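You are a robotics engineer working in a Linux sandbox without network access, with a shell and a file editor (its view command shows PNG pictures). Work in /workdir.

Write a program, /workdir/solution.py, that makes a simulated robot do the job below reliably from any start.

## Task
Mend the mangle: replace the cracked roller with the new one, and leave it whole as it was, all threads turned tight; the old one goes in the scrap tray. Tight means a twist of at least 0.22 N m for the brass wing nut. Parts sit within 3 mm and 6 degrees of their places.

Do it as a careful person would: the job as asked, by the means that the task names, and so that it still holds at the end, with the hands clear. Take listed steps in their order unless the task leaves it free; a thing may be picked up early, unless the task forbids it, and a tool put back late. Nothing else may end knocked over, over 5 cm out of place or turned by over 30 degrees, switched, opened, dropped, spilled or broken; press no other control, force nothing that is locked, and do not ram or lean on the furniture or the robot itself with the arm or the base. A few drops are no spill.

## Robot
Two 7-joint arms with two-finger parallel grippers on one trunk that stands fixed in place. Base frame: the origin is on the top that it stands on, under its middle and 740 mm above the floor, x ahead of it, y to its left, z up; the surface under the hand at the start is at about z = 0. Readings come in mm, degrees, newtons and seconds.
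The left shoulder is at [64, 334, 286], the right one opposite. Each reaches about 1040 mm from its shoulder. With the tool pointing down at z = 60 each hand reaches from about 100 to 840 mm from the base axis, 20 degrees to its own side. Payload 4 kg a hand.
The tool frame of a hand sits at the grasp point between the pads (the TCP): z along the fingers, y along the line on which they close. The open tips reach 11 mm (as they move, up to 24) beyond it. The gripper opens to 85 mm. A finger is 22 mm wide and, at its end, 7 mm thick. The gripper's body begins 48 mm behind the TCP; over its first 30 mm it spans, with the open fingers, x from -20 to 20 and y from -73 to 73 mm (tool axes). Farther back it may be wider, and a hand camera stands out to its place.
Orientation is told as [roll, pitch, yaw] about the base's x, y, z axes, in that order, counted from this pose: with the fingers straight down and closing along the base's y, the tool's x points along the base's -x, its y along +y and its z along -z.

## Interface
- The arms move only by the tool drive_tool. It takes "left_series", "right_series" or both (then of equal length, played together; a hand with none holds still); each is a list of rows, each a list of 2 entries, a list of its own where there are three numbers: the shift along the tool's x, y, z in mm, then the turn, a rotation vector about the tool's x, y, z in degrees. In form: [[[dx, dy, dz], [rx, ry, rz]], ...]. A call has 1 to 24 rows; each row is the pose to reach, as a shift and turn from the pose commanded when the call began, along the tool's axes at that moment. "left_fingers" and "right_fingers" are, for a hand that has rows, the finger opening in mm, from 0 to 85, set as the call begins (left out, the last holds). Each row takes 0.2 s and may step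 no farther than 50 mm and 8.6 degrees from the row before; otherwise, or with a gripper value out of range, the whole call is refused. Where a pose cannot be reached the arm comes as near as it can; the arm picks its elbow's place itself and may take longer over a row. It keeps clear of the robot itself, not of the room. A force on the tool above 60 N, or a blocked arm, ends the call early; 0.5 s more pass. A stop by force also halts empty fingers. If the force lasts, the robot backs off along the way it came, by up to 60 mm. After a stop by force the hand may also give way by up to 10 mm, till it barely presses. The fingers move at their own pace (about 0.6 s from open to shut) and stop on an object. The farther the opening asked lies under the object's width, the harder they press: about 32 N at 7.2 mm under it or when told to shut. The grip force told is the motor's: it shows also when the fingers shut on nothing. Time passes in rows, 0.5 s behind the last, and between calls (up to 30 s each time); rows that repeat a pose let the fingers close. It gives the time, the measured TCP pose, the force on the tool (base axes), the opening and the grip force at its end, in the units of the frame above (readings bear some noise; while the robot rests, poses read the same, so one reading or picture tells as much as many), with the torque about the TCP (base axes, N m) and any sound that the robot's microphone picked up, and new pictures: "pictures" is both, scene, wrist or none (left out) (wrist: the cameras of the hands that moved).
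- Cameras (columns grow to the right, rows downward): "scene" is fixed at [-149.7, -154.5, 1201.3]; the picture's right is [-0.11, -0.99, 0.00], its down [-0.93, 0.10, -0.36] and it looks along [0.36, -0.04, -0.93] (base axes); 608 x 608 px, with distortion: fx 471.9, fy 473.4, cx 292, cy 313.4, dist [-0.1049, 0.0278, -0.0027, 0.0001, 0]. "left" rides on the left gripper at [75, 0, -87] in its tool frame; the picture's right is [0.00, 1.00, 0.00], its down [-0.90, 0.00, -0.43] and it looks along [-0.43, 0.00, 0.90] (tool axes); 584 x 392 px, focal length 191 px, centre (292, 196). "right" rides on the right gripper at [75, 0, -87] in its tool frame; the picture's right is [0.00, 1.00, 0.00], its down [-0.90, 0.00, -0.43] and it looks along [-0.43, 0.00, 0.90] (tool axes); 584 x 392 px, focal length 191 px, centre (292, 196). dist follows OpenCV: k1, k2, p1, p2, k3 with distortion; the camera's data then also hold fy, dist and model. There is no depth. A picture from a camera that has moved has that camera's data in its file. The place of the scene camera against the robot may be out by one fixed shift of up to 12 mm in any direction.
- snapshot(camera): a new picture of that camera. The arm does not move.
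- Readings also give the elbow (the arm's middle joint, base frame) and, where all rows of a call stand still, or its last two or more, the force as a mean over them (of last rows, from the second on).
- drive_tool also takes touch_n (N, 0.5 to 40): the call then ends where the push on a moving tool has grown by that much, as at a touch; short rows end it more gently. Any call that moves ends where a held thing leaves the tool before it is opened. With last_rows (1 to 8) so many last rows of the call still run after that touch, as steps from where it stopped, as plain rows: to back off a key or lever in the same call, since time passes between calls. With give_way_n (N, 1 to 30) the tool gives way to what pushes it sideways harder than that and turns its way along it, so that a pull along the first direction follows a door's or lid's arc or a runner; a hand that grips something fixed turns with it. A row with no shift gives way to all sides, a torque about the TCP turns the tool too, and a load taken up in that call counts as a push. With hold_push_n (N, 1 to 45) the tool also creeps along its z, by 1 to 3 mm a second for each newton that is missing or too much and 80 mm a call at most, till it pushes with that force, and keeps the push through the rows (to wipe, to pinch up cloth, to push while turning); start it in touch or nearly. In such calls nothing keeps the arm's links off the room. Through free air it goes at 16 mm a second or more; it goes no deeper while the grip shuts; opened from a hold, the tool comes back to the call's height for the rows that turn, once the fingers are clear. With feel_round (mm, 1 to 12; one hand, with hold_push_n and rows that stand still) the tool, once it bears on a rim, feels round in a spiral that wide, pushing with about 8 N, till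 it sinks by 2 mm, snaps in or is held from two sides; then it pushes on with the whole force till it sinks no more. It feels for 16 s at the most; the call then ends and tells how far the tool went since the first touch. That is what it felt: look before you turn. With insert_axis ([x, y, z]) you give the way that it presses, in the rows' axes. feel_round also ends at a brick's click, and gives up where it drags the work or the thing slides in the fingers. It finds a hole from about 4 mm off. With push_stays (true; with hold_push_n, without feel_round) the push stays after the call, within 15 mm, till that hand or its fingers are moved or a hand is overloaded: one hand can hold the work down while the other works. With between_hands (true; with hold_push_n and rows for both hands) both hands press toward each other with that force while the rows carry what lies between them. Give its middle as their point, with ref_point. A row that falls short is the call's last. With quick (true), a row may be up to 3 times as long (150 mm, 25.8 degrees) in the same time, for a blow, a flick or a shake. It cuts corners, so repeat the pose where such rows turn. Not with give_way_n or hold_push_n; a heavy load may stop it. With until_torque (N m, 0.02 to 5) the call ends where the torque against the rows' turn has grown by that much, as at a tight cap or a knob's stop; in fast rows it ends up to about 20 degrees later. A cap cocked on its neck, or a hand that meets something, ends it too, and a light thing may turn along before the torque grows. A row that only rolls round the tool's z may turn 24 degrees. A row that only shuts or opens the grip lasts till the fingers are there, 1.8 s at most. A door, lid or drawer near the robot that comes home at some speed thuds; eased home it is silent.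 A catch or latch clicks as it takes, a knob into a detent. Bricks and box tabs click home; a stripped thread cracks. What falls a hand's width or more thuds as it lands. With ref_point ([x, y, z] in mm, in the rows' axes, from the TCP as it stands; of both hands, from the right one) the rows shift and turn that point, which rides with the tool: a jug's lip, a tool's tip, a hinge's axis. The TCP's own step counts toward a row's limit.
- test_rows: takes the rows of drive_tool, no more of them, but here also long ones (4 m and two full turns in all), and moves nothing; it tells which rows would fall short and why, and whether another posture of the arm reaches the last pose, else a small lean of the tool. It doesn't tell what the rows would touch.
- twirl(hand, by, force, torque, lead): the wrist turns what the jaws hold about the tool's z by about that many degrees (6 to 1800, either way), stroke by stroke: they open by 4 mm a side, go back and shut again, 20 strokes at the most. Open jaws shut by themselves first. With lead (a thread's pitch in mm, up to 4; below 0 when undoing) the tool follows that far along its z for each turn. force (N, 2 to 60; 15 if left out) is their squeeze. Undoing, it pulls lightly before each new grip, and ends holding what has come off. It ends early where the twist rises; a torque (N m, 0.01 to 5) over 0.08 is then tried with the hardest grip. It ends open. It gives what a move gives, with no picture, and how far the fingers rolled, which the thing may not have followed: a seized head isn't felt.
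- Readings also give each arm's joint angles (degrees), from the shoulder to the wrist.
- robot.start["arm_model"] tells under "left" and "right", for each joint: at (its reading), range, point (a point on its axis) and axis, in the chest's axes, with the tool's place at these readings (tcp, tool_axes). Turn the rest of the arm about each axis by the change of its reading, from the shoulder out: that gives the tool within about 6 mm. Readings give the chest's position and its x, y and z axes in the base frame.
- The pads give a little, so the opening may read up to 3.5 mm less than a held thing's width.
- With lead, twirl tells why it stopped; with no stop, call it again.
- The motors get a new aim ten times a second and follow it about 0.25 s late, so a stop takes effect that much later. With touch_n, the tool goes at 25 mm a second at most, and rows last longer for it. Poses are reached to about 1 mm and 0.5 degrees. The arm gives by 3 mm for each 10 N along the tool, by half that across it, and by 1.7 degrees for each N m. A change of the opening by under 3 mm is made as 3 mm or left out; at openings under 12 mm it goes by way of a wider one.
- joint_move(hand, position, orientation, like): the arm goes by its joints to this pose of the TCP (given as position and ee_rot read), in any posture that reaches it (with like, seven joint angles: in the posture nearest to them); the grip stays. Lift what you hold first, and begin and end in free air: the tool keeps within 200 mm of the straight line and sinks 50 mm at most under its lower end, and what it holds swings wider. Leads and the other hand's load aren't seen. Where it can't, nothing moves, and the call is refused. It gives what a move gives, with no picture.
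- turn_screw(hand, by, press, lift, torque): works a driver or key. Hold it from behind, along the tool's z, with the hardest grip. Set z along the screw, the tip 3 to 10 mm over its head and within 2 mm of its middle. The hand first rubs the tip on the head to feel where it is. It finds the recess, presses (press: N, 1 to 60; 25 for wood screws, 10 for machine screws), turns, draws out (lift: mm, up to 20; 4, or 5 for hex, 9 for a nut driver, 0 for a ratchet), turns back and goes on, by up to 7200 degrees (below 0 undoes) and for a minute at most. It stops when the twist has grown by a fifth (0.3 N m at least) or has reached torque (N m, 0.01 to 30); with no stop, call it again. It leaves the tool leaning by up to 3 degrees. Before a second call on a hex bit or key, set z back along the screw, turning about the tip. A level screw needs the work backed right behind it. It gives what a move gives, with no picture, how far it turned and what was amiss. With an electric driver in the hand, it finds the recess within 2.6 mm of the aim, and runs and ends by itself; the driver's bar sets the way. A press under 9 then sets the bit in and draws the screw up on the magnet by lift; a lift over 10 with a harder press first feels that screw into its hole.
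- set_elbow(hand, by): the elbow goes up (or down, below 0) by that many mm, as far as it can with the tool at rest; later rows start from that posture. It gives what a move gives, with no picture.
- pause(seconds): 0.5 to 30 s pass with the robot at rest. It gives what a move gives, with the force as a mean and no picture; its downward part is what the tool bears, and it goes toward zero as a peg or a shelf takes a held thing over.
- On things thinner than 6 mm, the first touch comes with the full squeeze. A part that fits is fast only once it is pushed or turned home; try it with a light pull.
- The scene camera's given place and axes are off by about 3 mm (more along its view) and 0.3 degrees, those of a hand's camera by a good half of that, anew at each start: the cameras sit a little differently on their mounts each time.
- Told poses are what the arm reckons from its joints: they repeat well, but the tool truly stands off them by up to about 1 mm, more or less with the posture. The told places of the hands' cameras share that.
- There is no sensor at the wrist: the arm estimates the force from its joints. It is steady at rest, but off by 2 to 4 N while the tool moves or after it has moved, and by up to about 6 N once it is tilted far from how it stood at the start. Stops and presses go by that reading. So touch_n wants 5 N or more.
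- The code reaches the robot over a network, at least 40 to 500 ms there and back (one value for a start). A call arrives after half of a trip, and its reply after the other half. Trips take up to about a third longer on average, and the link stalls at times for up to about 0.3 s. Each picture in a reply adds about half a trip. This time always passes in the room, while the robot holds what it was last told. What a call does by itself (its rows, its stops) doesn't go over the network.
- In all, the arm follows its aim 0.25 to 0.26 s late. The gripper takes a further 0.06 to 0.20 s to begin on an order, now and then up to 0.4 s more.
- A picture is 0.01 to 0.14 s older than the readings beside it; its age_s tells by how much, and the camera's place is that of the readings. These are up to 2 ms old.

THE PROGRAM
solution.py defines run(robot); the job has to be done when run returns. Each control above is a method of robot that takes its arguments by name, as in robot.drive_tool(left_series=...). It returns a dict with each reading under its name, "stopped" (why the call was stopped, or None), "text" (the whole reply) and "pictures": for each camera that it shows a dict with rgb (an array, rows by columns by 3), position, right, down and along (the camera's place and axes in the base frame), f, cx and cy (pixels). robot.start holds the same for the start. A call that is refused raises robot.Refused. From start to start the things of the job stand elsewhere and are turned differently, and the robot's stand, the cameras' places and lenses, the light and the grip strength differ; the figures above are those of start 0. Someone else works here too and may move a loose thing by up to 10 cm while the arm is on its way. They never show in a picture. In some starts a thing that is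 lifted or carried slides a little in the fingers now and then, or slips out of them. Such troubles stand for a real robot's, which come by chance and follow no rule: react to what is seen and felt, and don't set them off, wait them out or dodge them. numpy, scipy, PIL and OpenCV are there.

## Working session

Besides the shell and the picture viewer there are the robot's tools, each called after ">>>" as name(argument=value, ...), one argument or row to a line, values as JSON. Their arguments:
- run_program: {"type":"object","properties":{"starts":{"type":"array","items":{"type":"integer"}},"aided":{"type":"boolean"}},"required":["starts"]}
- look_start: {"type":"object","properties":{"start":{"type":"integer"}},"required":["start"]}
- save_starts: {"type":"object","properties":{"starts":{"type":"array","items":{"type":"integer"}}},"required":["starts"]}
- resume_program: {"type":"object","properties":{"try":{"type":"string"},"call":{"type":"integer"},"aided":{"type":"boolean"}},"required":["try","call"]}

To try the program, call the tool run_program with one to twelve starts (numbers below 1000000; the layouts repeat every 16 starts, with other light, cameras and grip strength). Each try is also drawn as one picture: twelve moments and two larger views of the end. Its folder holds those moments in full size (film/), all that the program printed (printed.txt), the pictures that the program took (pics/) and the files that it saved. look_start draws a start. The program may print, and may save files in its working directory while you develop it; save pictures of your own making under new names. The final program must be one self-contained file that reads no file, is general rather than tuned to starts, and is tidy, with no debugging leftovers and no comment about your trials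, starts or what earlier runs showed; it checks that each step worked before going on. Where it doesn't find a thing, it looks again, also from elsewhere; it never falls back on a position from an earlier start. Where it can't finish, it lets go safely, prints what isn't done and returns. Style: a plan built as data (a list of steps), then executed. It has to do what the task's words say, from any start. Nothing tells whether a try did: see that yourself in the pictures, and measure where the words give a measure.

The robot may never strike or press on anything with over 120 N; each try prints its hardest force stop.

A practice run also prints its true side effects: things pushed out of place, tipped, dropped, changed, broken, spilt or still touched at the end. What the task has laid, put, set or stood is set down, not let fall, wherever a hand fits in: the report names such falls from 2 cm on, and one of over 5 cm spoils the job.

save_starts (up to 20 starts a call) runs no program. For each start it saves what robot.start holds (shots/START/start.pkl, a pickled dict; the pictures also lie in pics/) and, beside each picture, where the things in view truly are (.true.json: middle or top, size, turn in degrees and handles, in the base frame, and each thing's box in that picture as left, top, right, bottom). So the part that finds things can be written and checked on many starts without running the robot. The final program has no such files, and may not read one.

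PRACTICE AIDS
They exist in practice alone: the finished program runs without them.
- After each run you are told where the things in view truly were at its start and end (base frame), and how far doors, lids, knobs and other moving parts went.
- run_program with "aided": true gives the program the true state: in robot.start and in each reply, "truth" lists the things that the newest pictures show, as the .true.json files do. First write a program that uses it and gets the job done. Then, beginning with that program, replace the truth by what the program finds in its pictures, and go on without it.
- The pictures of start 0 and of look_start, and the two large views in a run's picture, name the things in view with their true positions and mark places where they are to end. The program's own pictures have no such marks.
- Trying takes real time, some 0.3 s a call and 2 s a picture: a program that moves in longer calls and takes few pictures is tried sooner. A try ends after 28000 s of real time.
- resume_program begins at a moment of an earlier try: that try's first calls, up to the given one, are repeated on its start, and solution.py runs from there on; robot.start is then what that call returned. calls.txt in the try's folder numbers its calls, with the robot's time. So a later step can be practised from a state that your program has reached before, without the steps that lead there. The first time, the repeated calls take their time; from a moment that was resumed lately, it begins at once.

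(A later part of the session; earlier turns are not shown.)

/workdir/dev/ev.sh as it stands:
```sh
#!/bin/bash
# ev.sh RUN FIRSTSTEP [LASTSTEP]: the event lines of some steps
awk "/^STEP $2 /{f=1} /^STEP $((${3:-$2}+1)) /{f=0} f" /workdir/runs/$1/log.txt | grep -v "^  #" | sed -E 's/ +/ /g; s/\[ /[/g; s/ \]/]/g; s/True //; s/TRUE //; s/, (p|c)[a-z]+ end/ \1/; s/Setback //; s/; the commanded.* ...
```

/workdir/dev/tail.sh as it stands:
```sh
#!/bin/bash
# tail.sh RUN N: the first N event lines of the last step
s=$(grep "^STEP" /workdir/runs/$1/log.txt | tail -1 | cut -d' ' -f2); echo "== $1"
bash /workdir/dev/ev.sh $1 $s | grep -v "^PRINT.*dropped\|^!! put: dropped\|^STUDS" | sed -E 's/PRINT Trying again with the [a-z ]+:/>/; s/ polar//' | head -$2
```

```bash
cd /workdir; cat src/h_job.py
```

```text
# ---------------------------------------------------------------- turning a wing nut

TIGHT_TORQUE = 0.5  # N m; the reading is rough, so this is well above the 0.22 asked for
NUT_SWING_OPENING, NUT_GRIP_HEIGHT = 52, 26.4


class Turning:
    """A hand that turns a nut on its stud, half a turn at a time, and so feels where the stud truly is."""

    def __init__(self, hold, nut):
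        self.hold, self.arm, self.nut = hold, hold.arm, nut[:3, 3].copy()
        self.idle_torques = [self.torque]

    @property
    def torque(self):
        return self.arm.reading("ft_torque")[2]

    @property
    def roll(self):
        return self.arm.polar(self.arm.aim)[3]

    def stroke(self, degrees, step, **options):
        """Turn the nut and follow it along the thread; the answer is why the hand stopped, if it did."""
        arm = self.arm
        start, roll = arm.pose, self.roll
        step = step if angle(arm.aim[:3, 2], -Z) < 0.6 else min(step, 8)
        stopped = arm.twist(degrees, step, self.nut, Z * PITCH * degrees / 360, **options)
        motion, turned = arm.pose @ inverse(start), self.roll - roll
        if abs(turned) > 120:
            self.nut[:2] += np.linalg.solve(np.eye(2) - motion[:2, :2], (apply(motion, self.nut) - self.nut)[:2])
        self.nut[2] = np.clip(self.nut[2] + PITCH * turned / 360, NUT_Z, THREAD_START)
        return stopped

    def grip_again(self, degrees):
        """Open the fingers, turn the hand back, and shut them on the nut's boss."""
        arm = self.arm
        arm.fingers(NUT_SWING_OPENING)
        self.idle_torques.append(self.torque)
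        over = shift(self.nut + NUT_GRIP_HEIGHT * Z) @ turn(Z, heading(arm.aim[:, 1]) - 90 + degrees) @ FINGERS_DOWN
        if stopped := arm.twist(degrees, 23, arm.aim[:3, 3], (over - arm.aim)[:3, 3]):
            raise Setback(stopped)
        if apart(arm.aim, over)[1] > 0.4:
            arm.run(straight(arm.aim, over, NEAR_PACE))
        self.idle_torques.append(self.torque)
        self.hold.shut()

    def comes_off(self):
        arm, rest = self.arm, self.arm.aim
        arm.run([raised(rest, 5)] * 2)
        if arm.pose[2, 3] > rest[2, 3] + 3.2:
            return True
        arm.run([rest])
        return False

    def off(self):
        for _ in range(24):
            if stopped := self.stroke(max(STROKE_END - self.roll, 0), 20):
                raise Setback(stopped)
            if self.nut[2] > THREAD_START - PITCH and self.comes_off():
                return
            if self.roll > STROKE_END - 10:
                self.grip_again(-180)
        raise Setback("the nut does not come off")

    def tighten(self):
        """Go on in small steps, reading the twist at rest; the answer is whether the nut became tight."""
        twists = [0.0]
        for _ in range(12):
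            self.stroke(-3, 2)
            twists.append(self.torque - np.mean(self.idle_torques[-6:]))
            if np.mean(twists[-2:]) > TIGHT_TORQUE:
                return True
        return False

    def on(self):
        self.arm.run([raised(self.arm.aim, -0.7)])
        for _ in range(24):
            if self.roll < 10 - STROKE_END:
                self.grip_again(180)
            nearly_down = self.nut[2] < NUT_Z + 2
            if self.stroke(-min(self.roll + STROKE_END, 190), 8 if nearly_down else 20, until_torque=0.4) and self.tighten():
                if self.nut[2] > NUT_Z + 2:
                    raise Setback("the nut binds before it is down")
                return
        raise Setback("the nut does not become tight")


# ---------------------------------------------------------------- the skills

ATTEMPTS = 12
SURVEYS = [[(300, 0, 0), (200, 25, -20), (330, 50, 0)], [(200, -15, -20), (350, 25, 0), (280, 75, 0)]]


class Job:
    """The skills that the plan's steps call on."""

    def __init__(self, robot):
        self.rig = Rig(robot)
        self.scene = Scene(self.rig.trunk)
        self.planner = Planner(self.rig, self.scene)
        self.arm = None
        self.hold = None

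    # -- moving about

    def cross(self, arm, goal, opening=None):
        up, across, down = self.planner.way(arm, goal, max(opening or 0, arm.opening), self.hold)
        for leg, fingers in ((up, None), (across, opening), (down, None)):
            if leg is across or apart(arm.aim, leg[-1])[0] > 1:
                arm.run(leg, fingers=fingers, tested=leg is across and len(leg) > 1)

    def unwind(self, arm, goal):
        """Undo the winding of the shoulder, as near to the goal as the arm can stand upright."""
        for share, roll in itertools.product((1, 0.5, 0), (0, 90)):
            pose = arm.upright(share * arm.polar(goal)[1], roll)
            with contextlib.suppress(Stuck):
                if self.planner.roomy(arm, pose, 25, self.hold):
                    self.cross(arm, pose)
                    arm.unwind(pose)
                    return

    def travel(self, arm, goal, opening=None):
        if self.arm is not arm:
            self.park()
        self.arm = arm
        with contextlib.suppress(Stuck):
            self.cross(arm, goal, opening)
            if not arm.wound_up:
                return
        self.unwind(arm, goal)
        try:
            self.cross(arm, goal, opening)
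        except Stuck:
            self.planner.failures.append((arm, goal))
            raise

    def park(self):
        if self.arm:
            self.travel(self.arm, self.planner.parking(self.arm))
            self.arm.raise_elbow()
            self.arm.parked, self.arm = self.arm.bodies(), None

    # -- looking

    def find_eyes(self):
        for arm in self.rig.arms:
            arm.find_eye()

    def look_around(self, stations):
        """Pictures from high above the bench; a station is a radius, an inward bearing and a lean."""
        self.park()
        arms = sorted(self.rig.arms, key=lambda arm: arm.outward * arm.pose[1, 3])
        views = [arm.look() for arm in arms]
        for arm in arms:
            arm.swing_to(arm.from_polar(200, 0, 450))
        views.append(self.rig.overview())
        for arm in arms:
            for radius, bearing, lean in stations:
                arm.swing_to(arm.from_polar(radius, -arm.outward * bearing, 380, lean_y=lean))
                views.append(arm.look())
            arm.swing_to(arm.from_polar(200, 0, 450))
            arm.parked = arm.bodies()
        return views

    def park_both(self):
        for self.arm in self.rig.arms:
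            self.park()

    def survey(self):
        scene, views = self.scene, []
        for stations in SURVEYS:
            views += self.look_around(stations)
            if scene.find_mangle(views):
                break
        else:
            raise Setback("the mangle is nowhere to be seen")
        scene.find_leaflet(views)
        for thing in map(scene.things.get, ("scrap tray", "new roller", "roller rest", "new roller")):
            thing.pose = next((poses[0] for poses in scene.candidates(thing, views, *WHOLE_BENCH, 4)), None)
        scene.map_bench(views)
        self.park_both()

    def guesses(self, thing):
        """Where to look for a thing: where it was, then round about there, then all over the bench."""
        if thing.pose is not None:
            last, views = thing.pose, []
            yield last
            for side in spun(Z, 90):
                point = apply(shift(*last[:2, 3], 0) @ turn(Z, 45) @ side, [140, 0, 200])
                views += self.inspect(thing, shift(point), count=1)
            yield from (poses[0] for poses in self.scene.candidates(thing, views, last[:3, 3], (300, 300), 3))
        for stations in SURVEYS:
            views = self.look_around(stations)
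            self.park_both()
            yield from (poses[0] for poses in self.scene.candidates(thing, views, *WHOLE_BENCH, 5))

    def inspect(self, thing, guess, count=2):
        arm, poses = self.planner.viewpoints(thing, guess, self.arm) or (None, [])
        views = []
        for pose in poses[:count]:
            self.travel(arm, pose)
            views.append(arm.look())
        return views

    def confirm(self, thing, guess, looks=3):
        """Whether a thing is found from close by; if it lies otherwise than guessed, it gets another look."""
        views = self.inspect(thing, guess)
        if not views or not self.scene.identify(thing, guess, views):
            return False
        as_guessed = apart(thing.pose, guess)[0] < 40 and angle(thing.pose[:3, 2], guess[:3, 2]) < 45
        return as_guessed or looks == 1 or self.confirm(thing, thing.pose, looks - 1)

    def locate(self, name):
        thing = self.scene.things[name]
        if not any(self.confirm(thing, guess) for guess in self.guesses(thing)):
            raise Lost(f"the {name} is nowhere to be seen")

    # -- taking and setting down

    def withdraw(self, hold):
        """Open the fingers and go straight up."""
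        arm, self.hold = hold.arm, None
        arm.fingers(max(hold.opening, arm.opening + 4))
        arm.rise((self.planner.clear_above(arm.aim, arm.opening) - arm.aim)[2, 3], 2 * NEAR_PACE)

    def take(self, hold, pose):
        arm, part = hold.arm, hold.part
        self.travel(arm, self.planner.clear_above(pose, hold.opening), hold.opening)
        try:
            arm.run(straight(arm.aim, pose, NEAR_PACE), touch_n=10)
            hold.shut()
            if stud := self.scene.stud_under(part, part.pose):
                turning = Turning(hold, part.pose)
                turning.off()
                self.scene.mangle = shift(*0.7 * (turning.nut[:2] - stud.pose[:2, 3]), 0) @ self.scene.mangle
            arm.run(straight(arm.aim, self.planner.clear_above(arm.aim, hold.width, hold), NEAR_PACE), touch_n=25)
        except Setback:
            self.planner.failures.append((arm, pose))
            if hold.firm:
                arm.rise((pose - arm.aim)[2, 3], 2 * TOUCH_PACE, touch_n=8)
            self.withdraw(hold)
            raise
        self.hold = hold

    def check_hold(self, view):
        """See how the part sits in the fingers; it counts as having slid only if that fits plainly better."""
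        hold, part = self.hold, self.hold.part
        kind, others, tool = part.kind, self.scene.bodies(part), hold.arm.pose
        hold.check()
        steady = sight(kind, tool @ hold.inside, [view], others, LEVEL, 3, tool)
        pads = tool @ shift(0, 0, 12)
        slid = best_of(sight(kind, raised(pads, -drop) @ turn(Y, pitch) @ inverse(pads) @ steady.pose,
                             [view], others, BETWEEN_PADS, 4, tool)
                       for drop in (0, 6) for pitch in (0, 10, -10, 22, -22))
        part.pose = (slid if slid.quality > max(steady.quality + 0.1, CONVINCING) else steady).pose
        hold.inside = inverse(tool) @ part.pose

    def hover(self, place):
        """Carry the part to just above its place; the answer is the hand's pose for when it has landed."""
        hold = self.hold
        pose = self.planner.landing(hold, place.poses(), leeway=LEEWAY)[1]
        if pose is None:
            raise Setback("it cannot be set down from this grip")
        self.travel(hold.arm, self.planner.clear_above(pose, hold.width, hold))
        return pose

    def lower(self, pose):
        """Go down till something is touched, slowest where that is likely; the answer is how far too high."""
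        arm = self.hold.arm
        for height, pace in ((max((arm.aim - pose)[2, 3] - 28, 8), TOUCH_PACE), (8, NEAR_PACE), (-18, TOUCH_PACE)):
            if (arm.aim - pose)[2, 3] > height + 1 and arm.rise(height - (arm.aim - pose)[2, 3], pace, touch_n=7):
                break
        self.hold.check()
        return (arm.pose - pose)[2, 3]

    def put(self, place):
        hold, arm, part = self.hold, self.hold.arm, self.hold.part
        self.hover(place)
        view = arm.look()
        self.check_hold(view)
        place.look_again(view)
        pose = self.hover(place)
        high = self.lower(pose)
        if high > place.slack() and isinstance(place, Seat):
            arm.feel_round()
            high = self.lower(pose)
        if high > place.slack():
            self.planner.failures.append((arm, pose))
            arm.rise(20, NEAR_PACE)
            raise Setback(f"it came to rest {high:.0f} mm too high")
        part.pose = pose @ hold.inside
        try:
            if self.scene.stud_under(part, part.pose):
                Turning(hold, raised(arm.pose, -high) @ hold.inside).on()
                part.pose = self.scene.mangle @ part.seat
        finally:
            self.withdraw(hold)
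        place.landed = True

    def let_go(self):
        """After a setback: set down what is still held, and guess where a part went that is not."""
        for _ in range(3):
            if self.hold and self.hold.firm:
                with contextlib.suppress(Setback):
                    self.put(Aside(self.scene, self.hold.part))
        if hold := self.hold:
            if hold.firm:
                hold.arm.rise(-hold.arm.aim[2, 3], NEAR_PACE, touch_n=8)
            held = hold.arm.pose @ hold.inside
            below = self.scene.ground(held[:3, 3], hold.part)
            hold.part.pose = shift(below) @ turn(Z, heading(held[:, 0])) @ hold.part.kind.lying(HERE)
            self.withdraw(hold)

    def bring(self, name, kind_of_place):
        """Bring a part to its place, by way of the bench if no grip leads there, and see that it is there."""
        part = self.scene.things[name]
        place = kind_of_place(self.scene, part)
        for _ in range(ATTEMPTS):
            try:
                self.locate(name)
                if place.reached():
                    return
                place.landed = False
                stop, hold, pose = self.planner.route(place, self.arm)
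                self.take(hold, pose)
                self.put(stop)
            except Setback as setback:
                print(f"Trying again with the {name}: {setback}")
                self.let_go()
        raise Setback(f"the {name} could not be brought to its place")


# ---------------------------------------------------------------- the plan

Step = namedtuple("Step", "words skill arguments", defaults=[()])

STACK = ["wing nut, plain end", "wing nut, crank end", "pressure bar",
         "spring, plain end", "spring, crank end", "block, plain end", "block, crank end"]
PLAN = [
    Step("find how the hands' cameras sit", Job.find_eyes),
    Step("survey the bench", Job.survey),
    Step("find the new roller", Job.locate, ["new roller"]),
    *[Step(f"take off the {name}", Job.bring, [name, Aside]) for name in STACK],
    Step("find the scrap tray", Job.locate, ["scrap tray"]),
    Step("lay the cracked roller in the scrap tray", Job.bring, ["cracked roller", ScrapTray]),
    Step("fit the new roller", Job.bring, ["new roller", Seat]),
    *[Step(f"refit the {name}", Job.bring, [name, Seat]) for name in reversed(STACK)],
    Step("see that the cracked roller is still in the scrap tray", Job.bring, ["cracked roller", ScrapTray]),
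    Step("take the hands clear", Job.park),
]


def run(robot):
    job = Job(robot)
    for done, step in enumerate(PLAN):
        try:
            step.skill(job, *step.arguments)
        except (Setback, Lost) as reason:
            print(f"Stopped: {reason}. Not done:", "; ".join(step.words for step in PLAN[done:]))
            with contextlib.suppress(Setback):
                job.let_go()
                job.park()
            return
    print("The mangle is mended.")
```

```bash
cd /workdir; bash dev/tail.sh 025_start3 40; echo; echo -----; bash dev/tail.sh 025_start6 50
```

```text
== 025_start3
STEP 16 refit the spring p #546 t948.2 cpu102
ID spring p q0.45 max0.45 n12 [429.8 -288.1 15.] yaw 89.9 tilt 0.0 err [-0.2 0.9 0.] yaw -86.0 tilt 0
TAKE spring p right w21 [429.8 -288.1 33.8] [372.2 6.5 33.8 83.4 0. -0.] #559
PUT spring p Seat #566
DROP spring p at [229.8 -247.7 217.8]
ID spring p False q0.0 max0.16 n12 [222.6 -232.8 140.7] yaw 89.8 tilt 0.0 err [-21.4 209.2 -22.3] yaw -114.0 tilt 0
ID spring p q0.46 max0.47 n12 [44.3 -249.6 10.5] yaw 64.5 tilt 90.0 err [-0.7 0.4 0.5] yaw -35.0 tilt 90
TAKE spring p right w21 [53.5 -236.4 24.] [315.3 65.8 24. -10.8 9.3 49.1] #607
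!! take: Stuck there is no clear way
> there is no clear way
ID spring p q0.5 max0.5 n12 [44.3 -249.8 10.5] yaw 64.6 tilt 90.0 err [-0.7 0.2 0.5] yaw -35.0 tilt 90
TAKE spring p right w21 [53.4 -236.6 24.] [315.2 66. 24. -10.7 9.3 49.1] #613
!! take: Stuck there is no clear way
> there is no clear way
ID spring p q0.48 max0.49 n12 [44. -249.7 10.5] yaw 64.5 tilt 90.0 err [-1. 0.3 0.5] yaw -35.0 tilt 90
TAKE spring p right w21 [53.2 -236.5 24.] [315.1 65.9 24. -10.8 9.4 49.1] #619
!! take: Stuck there is no clear way
> there is no clear way
ID spring p q0.5 max0.5 n12 [44.2 -249.5 10.5] yaw 64.6 tilt 90.0 err [-0.8 0.5 0.5] yaw -35.0 tilt 90
TAKE spring p right w21 [53.3 -236.2 24.] [315.6 66.1 24. -10.7 9.3 49.1] #625
!! take: Stuck there is no clear way
> there is no clear way
ID spring p q0.49 max0.5 n12 [44.3 -249.8 10.5] yaw 64.6 tilt 90.0 err [-0.7 0.2 0.5] yaw -35.0 tilt 90
TAKE spring p right w21 [53.5 -236.5 24.] [315.4 66. 24. -10.7 9.3 49.1] #631
!! take: Stuck there is no clear way
> there is no clear way
ID spring p q0.49 max0.49 n12 [44.1 -250.1 10.5] yaw 64.6 tilt 90.0 err [-0.9 -0.1 0.5] yaw -35.0 tilt 90
TAKE spring p right w21 [53.3 -236.8 24.] [315. 66. 24. -10.7 9.3 49.1] #637
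!! take: Stuck there is no clear way
> there is no clear way
ID spring p q0.48 max0.48 n12 [43.9 -249.8 10.5] yaw 64.5 tilt 90.0 err [-1.1 0.2 0.5] yaw -35.0 tilt 90
TAKE spring p right w21 [53.1 -236.5 24.] [315.1 66. 24. -10.8 9.4 49.1] #643
!! take: Stuck there is no clear way
> there is no clear way
ID spring p q0.45 max0.45 n12 [44.6 -249.8 10.5] yaw 64.6 tilt 90.0 err [-0.4 0.2 0.5] yaw -35.0 tilt 90
TAKE spring p right w21 [53.7 -236.5 24.] [315.6 66.2 24. -10.6 9.2 49.1] #649
!! take: Stuck there is no clear way
> there is no clear way
ID spring p q0.51 max0.51 n12 [44.2 -249.7 10.5] yaw 64.5 tilt 90.0 err [-0.8 0.3 0.5] yaw -35.0 tilt 90
TAKE spring p right w21 [53.4 -236.6 24.] [314.9 65.7 24. -10.8 9.4 49.1] #655

-----
== 025_start6
STEP 19 refit the wing nut p #723 t1197.8 cpu84
ID wing nut p False q0.0 max0.0 n12 [410.5 -130. 0.8] yaw 90.4 tilt 0.0 err [165.5 261. -192.7] yaw -108.0 tilt 0
ID wing nut p False q0.05 max0.1 n22 [410.5 -130. 0.8] yaw 90.4 tilt 0.0 err [165.5 261. -192.7] yaw -108.0 tilt 0
ID wing nut p False q0.04 max0.1 n22 [410.5 -130. 0.8] yaw 90.4 tilt 0.0 err [165.5 261. -192.7] yaw -108.0 tilt 0
ID wing nut p False q0.0 max0.05 n22 [410.5 -130. 0.8] yaw 90.4 tilt 0.0 err [165.5 261. -192.7] yaw -108.0 tilt 0
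!! locate: Stuck the arm cannot go that way
> the arm cannot go that way
ID wing nut p False q0.0 max0.0 n12 [410.5 -130. 0.8] yaw 90.4 tilt 0.0 err [165.5 261. -192.7] yaw -108.0 tilt 0
ID wing nut p False q0.01 max0.13 n22 [410.5 -130. 0.8] yaw 90.4 tilt 0.0 err [165.5 261. -192.7] yaw -108.0 tilt 0
ID wing nut p False q0.0 max0.02 n22 [410.5 -130. 0.8] yaw 90.4 tilt 0.0 err [165.5 261. -192.7] yaw -108.0 tilt 0
ID wing nut p False q0.0 max0.03 n17 [410.5 -130. 0.8] yaw 90.4 tilt 0.0 err [165.5 261. -192.7] yaw -108.0 tilt 0
!! locate: Stuck the arm cannot go that way
> the arm cannot go that way
ID wing nut p False q0.0 max0.0 n12 [410.5 -130. 0.8] yaw 90.4 tilt 0.0 err [165.5 261. -192.7] yaw -108.0 tilt 0
ID wing nut p False q0.04 max0.1 n22 [410.5 -130. 0.8] yaw 90.4 tilt 0.0 err [165.5 261. -192.7] yaw -108.0 tilt 0
ID wing nut p False q0.0 max0.12 n22 [410.5 -130. 0.8] yaw 90.4 tilt 0.0 err [165.5 261. -192.7] yaw -108.0 tilt 0
ID wing nut p False q0.0 max0.02 n22 [410.5 -130. 0.8] yaw 90.4 tilt 0.0 err [165.5 261. -192.7] yaw -108.0 tilt 0
ID wing nut p False q0.0 max0.0 n12 [410.5 -130. 0.8] yaw 90.4 tilt 0.0 err [165.5 261. -192.7] yaw -108.0 tilt 0
ID wing nut p False q0.08 max0.24 n22 [410.5 -130. 0.8] yaw 90.4 tilt 0.0 err [165.5 261. -192.7] yaw -108.0 tilt 0
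ID wing nut p False q0.0 max0.0 n17 [410.5 -130. 0.8] yaw 90.4 tilt 0.0 err [165.5 261. -192.7] yaw -108.0 tilt 0
ID wing nut p False q0.04 max0.32 n17 [410.5 -130. 0.8] yaw 90.4 tilt 0.0 err [165.5 261. -192.7] yaw -108.0 tilt 0
!! locate: Stuck there is no clear way
> there is no clear way
ID wing nut p False q0.0 max0.0 n12 [410.5 -130. 0.8] yaw 90.4 tilt 0.0 err [165.5 261. -192.7] yaw -108.0 tilt 0
ID wing nut p False q0.0 max0.05 n22 [410.5 -130. 0.8] yaw 90.4 tilt 0.0 err [165.5 261. -192.7] yaw -108.0 tilt 0
ID wing nut p False q0.05 max0.2 n22 [410.5 -130. 0.8] yaw 90.4 tilt 0.0 err [165.5 261. -192.7] yaw -108.0 tilt 0
ID wing nut p False q0.04 max0.08 n12 [410.5 -130. 0.8] yaw 90.4 tilt 0.0 err [165.5 261. -192.7] yaw -108.0 tilt 0
ID wing nut p False q0.0 max0.14 n22 [410.5 -130. 0.8] yaw 90.4 tilt 0.0 err [165.5 261. -192.7] yaw -108.0 tilt 0
!! locate: Stuck there is no clear way
> there is no clear way
ID wing nut p False q0.0 max0.0 n12 [410.5 -130. 0.8] yaw 90.4 tilt 0.0 err [165.5 261. -192.7] yaw -108.0 tilt 0
ID wing nut p False q0.0 max0.11 n22 [410.5 -130. 0.8] yaw 90.4 tilt 0.0 err [165.5 261. -192.7] yaw -108.0 tilt 0
ID wing nut p False q0.0 max0.05 n22 [410.5 -130. 0.8] yaw 90.4 tilt 0.0 err [165.5 261. -192.7] yaw -108.0 tilt 0
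ID wing nut p False q0.02 max0.18 n22 [410.5 -130. 0.8] yaw 90.4 tilt 0.0 err [165.5 261. -192.7] yaw -108.0 tilt 0
ID wing nut p False q0.0 max0.14 n22 [410.5 -130. 0.8] yaw 90.4 tilt 0.0 err [165.5 261. -192.7] yaw -108.0 tilt 0
!! locate: Stuck there is no clear way
> there is no clear way
ID wing nut p False q0.0 max0.0 n12 [410.5 -130. 0.8] yaw 90.4 tilt 0.0 err [165.5 261. -192.7] yaw -108.0 tilt 0
ID wing nut p False q0.0 max0.04 n22 [410.5 -130. 0.8] yaw 90.4 tilt 0.0 err [165.5 261. -192.7] yaw -108.0 tilt 0
ID wing nut p False q0.06 max0.2 n22 [410.5 -130. 0.8] yaw 90.4 tilt 0.0 err [165.5 261. -192.7] yaw -108.0 tilt 0
ID wing nut p False q0.0 max0.15 n17 [410.5 -130. 0.8] yaw 90.4 tilt 0.0 err [165.5 261. -192.7] yaw -108.0 tilt 0
ID wing nut p False q0.0 max0.11 n17 [410.5 -130. 0.8] yaw 90.4 tilt 0.0 err [165.5 261. -192.7] yaw -108.0 tilt 0
!! locate: Stuck there is no clear way
> there is no clear way
ID wing nut p False q0.0 max0.0 n12 [410.5 -130. 0.8] yaw 90.4 tilt 0.0 err [165.5 261. -192.7] yaw -108.0 tilt 0
ID wing nut p False q0.0 max0.06 n22 [410.5 -130. 0.8] yaw 90.4 tilt 0.0 err [165.5 261. -192.7] yaw -108.0 tilt 0
!! locate: Stuck the arm cannot go that way
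> the arm cannot go that way
ID wing nut p False q0.0 max0.0 n12 [410.5 -130. 0.8] yaw 90.4 tilt 0.0 err [165.5 261. -192.7] yaw -108.0 tilt 0
!! locate: Stuck the arm cannot go that way
```

```bash
cd /workdir; cat dev/stress.py dev/spy.py dev/hook.py dev/tail.sh dev/ev.sh; cat dev/ed.py; cat dev/mkres.py; cat dev/rep.py
```

```text
# ---- practice only: lets parts fall on purpose, to exercise the recovery
import random as _rnd
_R = {'n': 0}
def print(*a):
    log('PRINT', *a)
    if not str(a[0]).startswith('Trying'): _sys.stdout.write(' '.join(map(str, a))[:110] + f" drops {_R['n']}\n")
_cross = Job.cross
def _dropping(j, arm, goal, opening=None):
    rng = _R.setdefault('rng', _rnd.Random(int(_tm.time() * 1000)))
    h = j.hold
    if h and h.firm and _R.get('last') is not h and _R['n'] < 7:
        _R['last'] = h
        if rng.random() < 0.33:
            up, across, down = j.planner.way(arm, goal, arm.opening, h)
            way = up[::-1][::2][::-1] + across; k = rng.randrange(len(way)); _R['n'] += 1
            arm.run(way[:k]); arm.run(way[k:k + 3], fingers=h.width + 10)
            log(f'DROP {h.part.name} at {way[k][:3, 3]}'); arm.fingers(0)
            raise Setback('dropped')
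    return _cross(j, arm, goal, opening)
Job.cross = _dropping
def _wrap(cls, name, after=None, before=None):
    f = getattr(cls, name)
    def wrapped(*a, **k):
        c = before(*a, **k) if before else None
        try: r = f(*a, **k)
        except Exception as e:
            if name in ('take', 'put', 'locate'): log(f'!! {name}: {type(e).__name__} {e}')
            raise
        if after: after(r, c, *a, **k)
        return r
    setattr(cls, name, wrapped)
def _true(thing):
    key = {'new roller': 'new roller', 'cracked roller': 'cracked', 'scrap tray': 'scrap', 'roller rest': 'rest'}.get(thing.name, thing.name.split(',')[0])
    c = apply(thing.pose, thing.kind.shape.centre)
    L = [t for t in _N.get('truth') or [] if key in t['name'] and 'goal' not in t['name']]
    if not L: return ''
    t = min(L, key=lambda t: norm(t.get('centre', t.get('top')) - c))
    return f"TRUE err {c - t.get('centre', t.get('top'))} yaw {t.get('yaw')} tilt {t.get('tilt')}"
_Q = []
_sharpen = sharpen
def sharpen(*a):
    r = _sharpen(*a); _Q.append(round(float(r.quality), 2)); return r
_S = []
_sight = sight
def sight(*a):
    r = _sight(*a); _S.append(round(float(r.quality), 2)); return r
_wrap(Scene, 'identify', lambda r, c, s, t, g, v: log(f'ID {t.name} {r} q{_Q[0]} max{max(_Q)} n{len(_Q)} {ps(t.pose)} {_true(t)}'), lambda *a: _Q.clear())
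_wrap(Scene, 'mangle_by_studs', lambda r, c, s, *a: log(f'STUDS {(r - s.mangle)[:2, 3]}'))
_wrap(Turning, 'off', lambda r, c, t: log(f'OFF {t.nut} strokes {len(t.idle_torques) // 2 + 1}'))
_wrap(Turning, 'tighten', lambda r, c, t: log(f'TIGHT {r} {t.nut} T{t.torque} idle{np.mean(t.idle_torques[-6:]):.2f} w{t.arm.opening} strokes {len(t.idle_torques) // 2 + 1}'))
_wrap(Job, 'check_hold', lambda r, c, j, v: log(f'HOLD q{_S[0]} slid{max(_S[1:])} d{(j.hold.inside - c)[:3, 3]} r{rotation_vector(j.hold.inside @ inverse(c))} {_true(j.hold.part)}'), lambda j, v: (_S.clear(), j.hold.inside)[1])
_wrap(Job, 'lower', lambda r, c, j, p: log(f'LOWER {j.hold.part.name} high {r:.1f} off {(j.hold.arm.pose - p)[:2, 3]}'))
_wrap(Job, 'take', None, lambda j, h, p: log(f'TAKE {h.part.name} {h.arm.side} w{h.width} {p[:3, 3]} polar {h.arm.polar(p)} #{_N["call"]}'))
_wrap(Job, 'put', None, lambda j, p: log(f'PUT {p.part.name} {type(p).__name__} #{_N["call"]}'))
_wrap(Job, 'locate')
def _state(j):
    S = j.scene
    return dict(mangle=S.mangle, poses={n: t.pose for n, t in S.things.items()}, hold=j.hold and (j.hold.arm.side, j.hold.part.name, j.hold.inside, j.hold.width, j.hold.opening))
def _full(j):
    S = j.scene
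    return dict(_state(j), clutter=[(None if b.shape is LEAFLET_STAND else b.shape.corners, b.pose, b.colour) for b in S.clutter], walls=S.walls, bare=S.bare, top=S.top,
                eyes=[a.eye for a in j.rig.arms], parked=[[b.pose for b in a.parked] for a in j.rig.arms], arm=j.arm and j.arm.side, call=_N['call'])
def _restore(j, d):
    S = j.scene; S.mangle, S.walls, S.bare, S.top = d['mangle'], d['walls'], d['bare'], d['top']
    for n, p in d['poses'].items(): S.things[n].pose = p
    S.clutter = [Body(LEAFLET_STAND if c is None else Shape([c]), p, col) for c, p, col in d['clutter']]
    for a, e, P in zip(j.rig.arms, d['eyes'], d['parked']):
        a.eye = e; a.parked = [b._replace(pose=p) for b, p in zip(a.parked, P)]
        if a.side == d['arm']: j.arm = a
    _N['call'] = d['call']
def _logged_step(i, step):
    def skill(j, *a):
        _N['state'] = lambda: _state(j)
        log(f"STEP {i} {step.words} #{_N['call']} t{j.rig.readings['clock']} cpu{_tm.process_time():.0f}")
        _pk.dump(_full(j), open(f'step{i}.pkl', 'wb'))
        return getattr(Job, step.skill.__name__)(j, *a)
    return step._replace(skill=skill)
PLAN = [_logged_step(i, s) for i, s in enumerate(PLAN)]
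_run = run
def run(robot):
    try: _run(robot)
    except Exception:
        import traceback; log('!! CRASH', traceback.format_exc()); print('CRASH, see log')
# ---- development hooks (not part of the final program)
import pickle as _pk, time as _tm, sys as _sys
np.set_printoptions(precision=1, suppress=True, linewidth=220)
_LOG = open('log.txt', 'w', buffering=1); _N = {'call': 0, 'pic': 0}
def log(*a, _print=print): _print(*a, file=_LOG)
def ps(T): return f"{T[:3,3]} yaw {heading(T[:3,0]):.1f} tilt {angle(T[:3,2],Z):.1f}"
def _who():
    f = _sys._getframe(2); L = []
    while f and len(L) < 3:
        if f.f_code.co_name not in ('drive', 'follow', 'run', 'move', '<listcomp>', '<genexpr>', 'wrapped'): L.append(f.f_code.co_name)
        f = f.f_back
    return '<'.join(L)
_call = Rig.call
def _logged(self, control, **k):
    r = _call(self, control, **k); _N['call'] += 1; _N['rig'] = self
    side = k.get('hand') or k.get('camera') or ('left' if 'left_series' in k else 'right')
    if control == 'snapshot':
        _N['pic'] += 1
        p = dict(r['pictures'][side]); p['truth'] = r.get('truth'); _N['truth'] = r.get('truth')
        p['rgb'] = cv2.imencode('.png', np.asarray(p['rgb'], np.uint8))[1]
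        p['readings'] = {a: b for a, b in self.readings.items() if a not in ('pictures', 'truth', 'text')}; p['side'] = side
        p['eyes'] = {a.side: a.eye for a in self.arms}
        if 'state' in _N: p['state'] = _N['state']()
        _pk.dump(p, open(f"v{_N['pic']:03d}.pkl", 'wb')); log(f"  #{_N['call']} PIC v{_N['pic']:03d} {side} {_who()}")
    elif control == 'test_rows': log(f"  #{_N['call']} test {side} {_who()}", r['text'][:400].replace('\n', ' | '))
    else:
        g = lambda n: r[f'{side}_{n}']
        snd = [l for l in r['text'].split('\n') if not l.startswith(('left', 'right', 'chest', 'clock')) and l.strip()]
        log(f"  #{_N['call']} {control[:5]} {side[0]} {_who()} n{len(k.get(side+'_series',[]))} t{r['clock']} p{g('position')} r{g('ee_rot')} F{g('wrist_force')} Tz{g('ft_torque')[2]} w{g('grip_width')} g{g('grasp_force')} q{[round(a) for a in g('joint angles')]} ez{g('elbow')[2]:.0f}".replace(', ', ','), ' | '.join(snd)[:170])
    return r
Rig.call = _logged
#!/bin/bash
# tail.sh RUN N: the first N event lines of the last step
s=$(grep "^STEP" /workdir/runs/$1/log.txt | tail -1 | cut -d' ' -f2); echo "== $1"
bash /workdir/dev/ev.sh $1 $s | grep -v "^PRINT.*dropped\|^!! put: dropped\|^STUDS" | sed -E 's/PRINT Trying again with the [a-z ]+:/>/; s/ polar//' | head -$2
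#!/bin/bash
# ev.sh RUN FIRSTSTEP [LASTSTEP]: the event lines of some steps
awk "/^STEP $2 /{f=1} /^STEP $((${3:-$2}+1)) /{f=0} f" /workdir/runs/$1/log.txt | grep -v "^  #" | sed -E 's/ +/ /g; s/\[ /[/g; s/ \]/]/g; s/True //; s/TRUE //; s/, (p|c)[a-z]+ end/ \1/; s/Setback //; s/; the commanded.*//' | cut -c1-140
def sub(f,a,b):
    f='/workdir/'+f; s=open(f).read(); assert s.count(a)==1,(f,a,s.count(a)); open(f,'w').write(s.replace(a,b))
def cut(f,a,b,new=''):
    f='/workdir/'+f; s=open(f).read(); assert s.count(a)==1,(f,a,s.count(a)); i=s.index(a); j=s.index(b,i); open(f,'w').write(s[:i]+new+s[j:])
"""python dev/mkres.py RUN STEP LAST [PIC|-] [extra dev modules]: builds solution.py to be resumed at that step (or picture)."""
import sys,pickle,base64,zlib,subprocess,re
run,step,last=sys.argv[1],int(sys.argv[2]),int(sys.argv[3])
d=pickle.load(open(f'/workdir/runs/{run}/step{step}.pkl','rb'))
if len(sys.argv)>4 and sys.argv[4]!='-':
    p=pickle.load(open(f'/workdir/runs/{run}/{sys.argv[4]}.pkl','rb')); d.update(p['state']); d['arm']=p['side']
    d['call']=int(re.search(r'#(\d+) PIC '+sys.argv[4],open(f'/workdir/runs/{run}/log.txt').read())[1])
b=base64.b64encode(zlib.compress(pickle.dumps(d))).decode()
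open('/workdir/dev/res.py','w').write(f'''import base64, zlib
_D = _pk.loads(zlib.decompress(base64.b64decode("{b}")))
_wrap(Job, '__init__', lambda r, c, j, robot: _restore(j, _D))
PLAN = PLAN[{step}:{last+1}]
''')
subprocess.run(['python','/workdir/dev/build.py','hook','spy','res',*sys.argv[5:]]); print('resume at call',d['call'])
PLAN = [_logged_step(30, Step("block", Job.bring, ["block, crank end", Seat]))]
```

```bash
cd /workdir; grep -v "^  #" runs/025_start6/log.txt | grep -n "wing nut\|DROP\|^STEP" | sed -E 's/ +/ /g' | cut -c1-150 | head -60; ls runs/025_start6 | grep -v "^v\|^step"
```

```text
1:STEP 0 find how the hands' cameras sit #0 t0.0 cpu0
2:STEP 1 survey the bench #4 t1.8 cpu1
3:STEP 2 find the new roller #42 t51.8 cpu12
5:STEP 3 take off the wing nut, plain end #48 t59.1 cpu13
6:ID wing nut, plain end True q0.45 max0.47 n22 [ 244.7 -108.5 194.7] yaw 89.8 tilt 0.0 TRUE err [-0.3 0.5 1.2] yaw -90.0 tilt 0
7:TAKE wing nut, plain end left w15 [ 244.7 -108.5 221.1] polar [475.7 -67.2 221.1 -0.5 0. -0. ] #54
9:PUT wing nut, plain end Aside #115
11:LOWER wing nut, plain end high -0.1 off [0.1 0.3]
12:ID wing nut, plain end True q0.53 max0.55 n17 [ 410.5 -130. 0.8] yaw 90.4 tilt 0.0 TRUE err [ 0.5 -0. 0.3] yaw -90.0 tilt 0
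13:STEP 4 take off the wing nut, crank end #132 t210.4 cpu20
14:ID wing nut, crank end True q0.54 max0.54 n22 [ 244. -390.1 194. ] yaw -90.3 tilt 0.0 TRUE err [-1. 0.9 0.5] yaw -90.0 tilt 0
15:TAKE wing nut, crank end right w15 [ 244. -390.1 220.4] polar [193.4 -18.1 220.4 -49.7 0. -0. ] #142
17:PUT wing nut, crank end Aside #201
19:LOWER wing nut, crank end high 1.0 off [-0. 0.3]
20:ID wing nut, crank end True q0.63 max0.64 n6 [ 409.9 -389.5 0.9] yaw -120.5 tilt 0.0 TRUE err [-0.1 0.5 0.4] yaw -120.0 tilt 0
21:STEP 5 take off the pressure bar #218 t374.8 cpu28
28:STEP 6 take off the spring, plain end #246 t422.6 cpu30
35:STEP 7 take off the spring, crank end #281 t480.0 cpu32
42:STEP 8 take off the block, plain end #312 t527.1 cpu34
46:DROP block, plain end at [ 419.7 -106. 246.4]
51:STEP 9 take off the block, crank end #340 t564.3 cpu42
58:STEP 10 find the scrap tray #370 t610.0 cpu44
60:STEP 11 lay the cracked roller in the scrap tray #376 t615.6 cpu45
68:STEP 12 fit the new roller #404 t662.3 cpu48
72:DROP new roller at [ 245.1 -165.9 257. ]
82:STEP 13 refit the block, crank end #464 t760.9 cpu55
91:STEP 14 refit the block, plain end #493 t819.4 cpu57
100:STEP 15 refit the spring, crank end #527 t868.5 cpu62
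108:STEP 16 refit the spring, plain end #556 t911.6 cpu63
117:STEP 17 refit the pressure bar #591 t961.6 cpu67
121:DROP pressure bar at [ 415.9 -462. 235.6]
130:STEP 18 refit the wing nut, crank end #636 t1037.3 cpu72
131:ID wing nut, crank end True q0.0 max0.65 n22 [ 382.6 -335.5 0. ] yaw -142.3 tilt 0.0 TRUE err [-1.4 -0.5 -0.5] yaw -142.0 tilt 0
132:ID wing nut, crank end True q0.53 max0.54 n17 [ 382.6 -336.5 0. ] yaw -142.1 tilt 0.0 TRUE err [-1.4 -1.5 -0.5] yaw -142.0 tilt 0
133:TAKE wing nut, crank end right w15 [ 382.6 -336.5 26.4] polar [322.6 -1.2 26.4 16.5 0. -0. ] #648
134:PUT wing nut, crank end Seat #653
137:LOWER wing nut, crank end high 1.3 off [0.5 0.1]
139:ID wing nut, crank end True q0.52 max0.52 n22 [ 243.7 -391.3 194. ] yaw -107.9 tilt 0.0 TRUE err [-1.3 -0.3 0.5] yaw -108.0 tilt 0
140:STEP 19 refit the wing nut, plain end #723 t1197.8 cpu84
141:ID wing nut, plain end False q0.0 max0.0 n12 [ 410.5 -130. 0.8] yaw 90.4 tilt 0.0 TRUE err [ 165.5 261. -192.7] yaw -108.0 tilt 0
142:ID wing nut, plain end False q0.05 max0.1 n22 [ 410.5 -130. 0.8] yaw 90.4 tilt 0.0 TRUE err [ 165.5 261. -192.7] yaw -108.0 tilt 0
143:ID wing nut, plain end False q0.04 max0.1 n22 [ 410.5 -130. 0.8] yaw 90.4 tilt 0.0 TRUE err [ 165.5 261. -192.7] yaw -108.0 tilt 0
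144:ID wing nut, plain end False q0.0 max0.05 n22 [ 410.5 -130. 0.8] yaw 90.4 tilt 0.0 TRUE err [ 165.5 261. -192.7] yaw -108.0 tilt 0
146:PRINT Trying again with the wing nut, plain end: the arm cannot go that way
147:ID wing nut, plain end False q0.0 max0.0 n12 [ 410.5 -130. 0.8] yaw 90.4 tilt 0.0 TRUE err [ 165.5 261. -192.7] yaw -108.0 tilt 0
148:ID wing nut, plain end False q0.01 max0.13 n22 [ 410.5 -130. 0.8] yaw 90.4 tilt 0.0 TRUE err [ 165.5 261. -192.7] yaw -108.0 tilt 0
149:ID wing nut, plain end False q0.0 max0.02 n22 [ 410.5 -130. 0.8] yaw 90.4 tilt 0.0 TRUE err [ 165.5 261. -192.7] yaw -108.0 tilt 0
150:ID wing nut, plain end False q0.0 max0.03 n17 [ 410.5 -130. 0.8] yaw 90.4 tilt 0.0 TRUE err [ 165.5 261. -192.7] yaw -108.0 tilt 0
152:PRINT Trying again with the wing nut, plain end: the arm cannot go that way
153:ID wing nut, plain end False q0.0 max0.0 n12 [ 410.5 -130. 0.8] yaw 90.4 tilt 0.0 TRUE err [ 165.5 261. -192.7] yaw -108.0 tilt 0
154:ID wing nut, plain end False q0.04 max0.1 n22 [ 410.5 -130. 0.8] yaw 90.4 tilt 0.0 TRUE err [ 165.5 261. -192.7] yaw -108.0 tilt 0
155:ID wing nut, plain end False q0.0 max0.12 n22 [ 410.5 -130. 0.8] yaw 90.4 tilt 0.0 TRUE err [ 165.5 261. -192.7] yaw -108.0 tilt 0
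156:ID wing nut, plain end False q0.0 max0.02 n22 [ 410.5 -130. 0.8] yaw 90.4 tilt 0.0 TRUE err [ 165.5 261. -192.7] yaw -108.0 tilt 0
157:ID wing nut, plain end False q0.0 max0.0 n12 [ 410.5 -130. 0.8] yaw 90.4 tilt 0.0 TRUE err [ 165.5 261. -192.7] yaw -108.0 tilt 0
158:ID wing nut, plain end False q0.08 max0.24 n22 [ 410.5 -130. 0.8] yaw 90.4 tilt 0.0 TRUE err [ 165.5 261. -192.7] yaw -108.0 tilt 0
159:ID wing nut, plain end False q0.0 max0.0 n17 [ 410.5 -130. 0.8] yaw 90.4 tilt 0.0 TRUE err [ 165.5 261. -192.7] yaw -108.0 tilt 0
160:ID wing nut, plain end False q0.04 max0.32 n17 [ 410.5 -130. 0.8] yaw 90.4 tilt 0.0 TRUE err [ 165.5 261. -192.7] yaw -108.0 tilt 0
162:PRINT Trying again with the wing nut, plain end: there is no clear way
163:ID wing nut, plain end False q0.0 max0.0 n12 [ 410.5 -130. 0.8] yaw 90.4 tilt 0.0 TRUE err [ 165.5 261. -192.7] yaw -108.0 tilt 0
164:ID wing nut, plain end False q0.0 max0.05 n22 [ 410.5 -130. 0.8] yaw 90.4 tilt 0.0 TRUE err [ 165.5 261. -192.7] yaw -108.0 tilt 0
calls.txt
film
film.png
log.txt
pics
printed.txt
solution.py
```

```bash
cd /workdir; bash dev/tail.sh 025_start15 26; cat dev/lib.py | head -70
```

```text
== 025_start15
STEP 14 refit the block p #479 t844.0 cpu81
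ID block p q0.56 max0.56 n7 [58.7 -150.4 -0.9] yaw -179.9 tilt 1.8 err [-0.3 0.5 -1.2] yaw -180.0 tilt 0
TAKE block p left w32 [68. -150.7 35.5] [482.8 -89. 35.5 89.1 0. 0.4] #488
PUT block p Seat #493
DROP block p at [208.1 -38.8 249.4]
ID block p q0.0 max0.36 n12 [300.4 61.5 1.] yaw -25.3 tilt 19.3 err [43.3 393.4 -126.7] yaw -91.0 tilt 0
ID block p False q0.07 max0.31 n12 [300.4 61.5 1.] yaw -25.3 tilt 19.3 err [43.3 393.4 -126.7] yaw -91.0 tilt 0
ID block p False q0.01 max0.07 n12 [300.4 61.5 1.] yaw -25.3 tilt 19.3 err [43.3 393.4 -126.7] yaw -91.0 tilt 0
ID block p False q0.05 max0.07 n12 [300.4 61.5 1.] yaw -25.3 tilt 19.3 err [43.3 393.4 -126.7] yaw -91.0 tilt 0
ID block p False q0.08 max0.26 n12 [300.4 61.5 1.] yaw -25.3 tilt 19.3 err [43.3 393.4 -126.7] yaw -91.0 tilt 0
ID block p False q0.33 max0.33 n12 [300.4 61.5 1.] yaw -25.3 tilt 19.3 err [43.3 393.4 -126.7] yaw -91.0 tilt 0
ID block p False q0.0 max0.14 n12 [300.4 61.5 1.] yaw -25.3 tilt 19.3 err [43.3 393.4 -126.7] yaw -91.0 tilt 0
ID block p False q0.23 max0.32 n12 [300.4 61.5 1.] yaw -25.3 tilt 19.3 err [43.3 393.4 -126.7] yaw -91.0 tilt 0
ID block p False q0.1 max0.1 n2 [300.4 61.5 1.] yaw -25.3 tilt 19.3 err [43.3 393.4 -126.7] yaw -91.0 tilt 0
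ID block p False q0.03 max0.23 n12 [300.4 61.5 1.] yaw -25.3 tilt 19.3 err [43.3 393.4 -126.7] yaw -91.0 tilt 0
ID block p False q0.2 max0.2 n12 [300.4 61.5 1.] yaw -25.3 tilt 19.3 err [43.3 393.4 -126.7] yaw -91.0 tilt 0
ID block p False q0.0 max0.26 n12 [300.4 61.5 1.] yaw -25.3 tilt 19.3 err [43.3 393.4 -126.7] yaw -91.0 tilt 0
ID block p False q0.08 max0.14 n12 [300.4 61.5 1.] yaw -25.3 tilt 19.3 err [43.3 393.4 -126.7] yaw -91.0 tilt 0
ID block p q0.04 max0.4 n12 [-39.3 512.3 35.] yaw -119.1 tilt 90.0 err [308.7 23.8 753.3] yaw 19.0 tilt 0
!! locate: Lost the block p is nowhere to be seen
PRINT Stopped: the block p is nowhere to be seen. Not done: refit the block, plain end; refit the spring, crank end; refit the spring, plain
import glob,pickle,sys,os,time
os.environ['OMP_NUM_THREADS']='1'; os.environ['OPENBLAS_NUM_THREADS']='1'
sys.path.insert(0,'/workdir/dev')
for _f in sorted(glob.glob('/workdir/src/*.py')): exec(compile(open(_f).read(),_f,'exec'))
from mont import mont
np.set_printoptions(precision=2,suppress=True,linewidth=200)
def lv(f,err=None):
    p=pickle.load(open(f if f.startswith('/') else '/workdir/runs/'+f+'.pkl','rb'))
    rb=[];T=None
    if 'tcp' in p:
        T=shift(p['tcp']); T[:3,:3]=p['R']; rb=[Body(hand(round(p['w'])),T)]
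    v=View(p,rb,p['position']); v.eye=v.eye+(0.0 if err is None else T[:3,:3]@err); v.tool=T; v.w=p.get('w'); v.truth=p.get('truth'); return v
def overlay(v,bodies,others=(),s=3,crop=None,robot=True,g=0.8):
    im=cv2.resize((255*(v.rgb/255.)**g).astype(np.uint8),None,fx=s,fy=s,interpolation=cv2.INTER_CUBIC)
    rb=v.robot_bodies
    if not robot: v.robot_bodies=[]
    _,px,_,out=visible_edges(v,list(bodies),list(others)); v.robot_bodies=rb
    for p,o in zip(px,out): cv2.circle(im,tuple(int(round(a*16)) for a in (p+0.5)*s-0.5),18,(255,0,255) if o else (0,255,255),-1,cv2.LINE_AA,4)
    if isinstance(crop,int):
        c=np.clip(np.round((px.min(0)+px.max(0))/2 if len(px) else v.middle).astype(int),crop,np.array(v.rgb.shape[1::-1])-crop); crop=(c[0]-crop,c[1]-crop,c[0]+crop,c[1]+crop)
    if crop: im=im[int(crop[1]*s):int(crop[3]*s),int(crop[0]*s):int(crop[2]*s)]
    return im
def ps(T): return f"{T[:3,3]} yaw {heading(T[:3,0]):.1f} tilt {angle(T[:3,2],Z):.1f}"
class FakeRobot:
    def __init__(s,rd): s.start=rd
_EYES={}
def _raw(f):
    p=pickle.load(open(f if f.startswith('/') else '/workdir/runs/'+f+'.pkl','rb')); p['rgb']=cv2.imdecode(p['rgb'],1); return p
def eyes(run):
    if run not in _EYES:
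        _EYES[run]={}
        for i in (1,2):
            p=_raw(f'{run}/v00{i}'); rig=Rig(FakeRobot(p['readings'])); rig.picture=lambda c:p
            a=[a for a in rig.arms if a.side==p['side']][0]; a.fingers=lambda o:0; a.find_eye(); _EYES[run][a.side]=a.eye
    return _EYES[run]
def ld(f):
    p=_raw(f); rig=Rig(FakeRobot(p['readings'])); T=None; e=p['position']
    for a in rig.arms:
        a.eye=(p.get('eyes') or eyes(f.rsplit('/',1)[0]))[a.side]
        if a.side==p['side']: T=a.pose; e=apply(T,a.eye)
    v=View(p,rig.bodies(),e); v.tool=T; v.truth=p.get('truth'); v.rig=rig; v.side=p['side']; v.state=p.get('state'); return v
def scene_of(v):
    S=Scene(v.rig.trunk); S.mangle=v.state['mangle']
    for n,p in v.state['poses'].items(): S.things[n].pose=p
    return S
def true_of(v,thing):
    key={'cracked roller':'cracked','scrap tray':'scrap','roller rest':'rest'}.get(thing.name,thing.name.split(',')[0])
    c=apply(thing.pose,thing.kind.shape.centre); L=[t for t in v.truth or [] if key in t['name'] and 'goal' not in t['name']]
    if not L: return ''
    t=min(L,key=lambda t:norm(t.get('centre',t.get('top'))-c))
    return f"err {c-t.get('centre',t.get('top'))} yaw {t.get('yaw')} tilt {t.get('tilt')}"
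def job_at(run,step,pic):
    v=ld(f'{run}/{pic}'); j=Job(FakeRobot(v.rig.readings)); d=pickle.load(open(f'/workdir/runs/{run}/step{step}.pkl','rb'))
    S=j.scene; S.walls,S.bare,S.top=d['walls'],d['bare'],d['top']; S.mangle=v.state['mangle']
    for n,p in v.state['poses'].items(): S.things[n].pose=p
    S.clutter=[Body(LEAFLET_STAND if c is None else Shape([c]),p,col) for c,p,col in d['clutter']]
    j.arm=next((a for a in j.rig.arms if a.side==v.side),None); return j
def plot(j,extra=(),out=None,k=0.7):
    S=j.scene; im=np.full((int(800*k),int(1700*k),3),255,np.uint8)
    f=lambda p:np.column_stack([(850-p[:,1])*k,(650-p[:,0])*k]).round().astype(np.int32)
    for m,c in ((S.top,(230,230,230)),(S.bare,(200,230,200))):
        for q in f(S.cells[m]): cv2.rectangle(im,tuple(map(int,q-4)),tuple(map(int,q+4)),c,-1)
    for B,c in ((S.bodies()+j.rig.trunk,(0,0,0)),(extra,(255,0,0))):
        for b in B:
            for h in b.shape.hulls: cv2.polylines(im,[cv2.convexHull(f(apply(b.pose,h.points)))],True,c,1)
    if out: cv2.imwrite(out,im[...,::-1])
    return im
```

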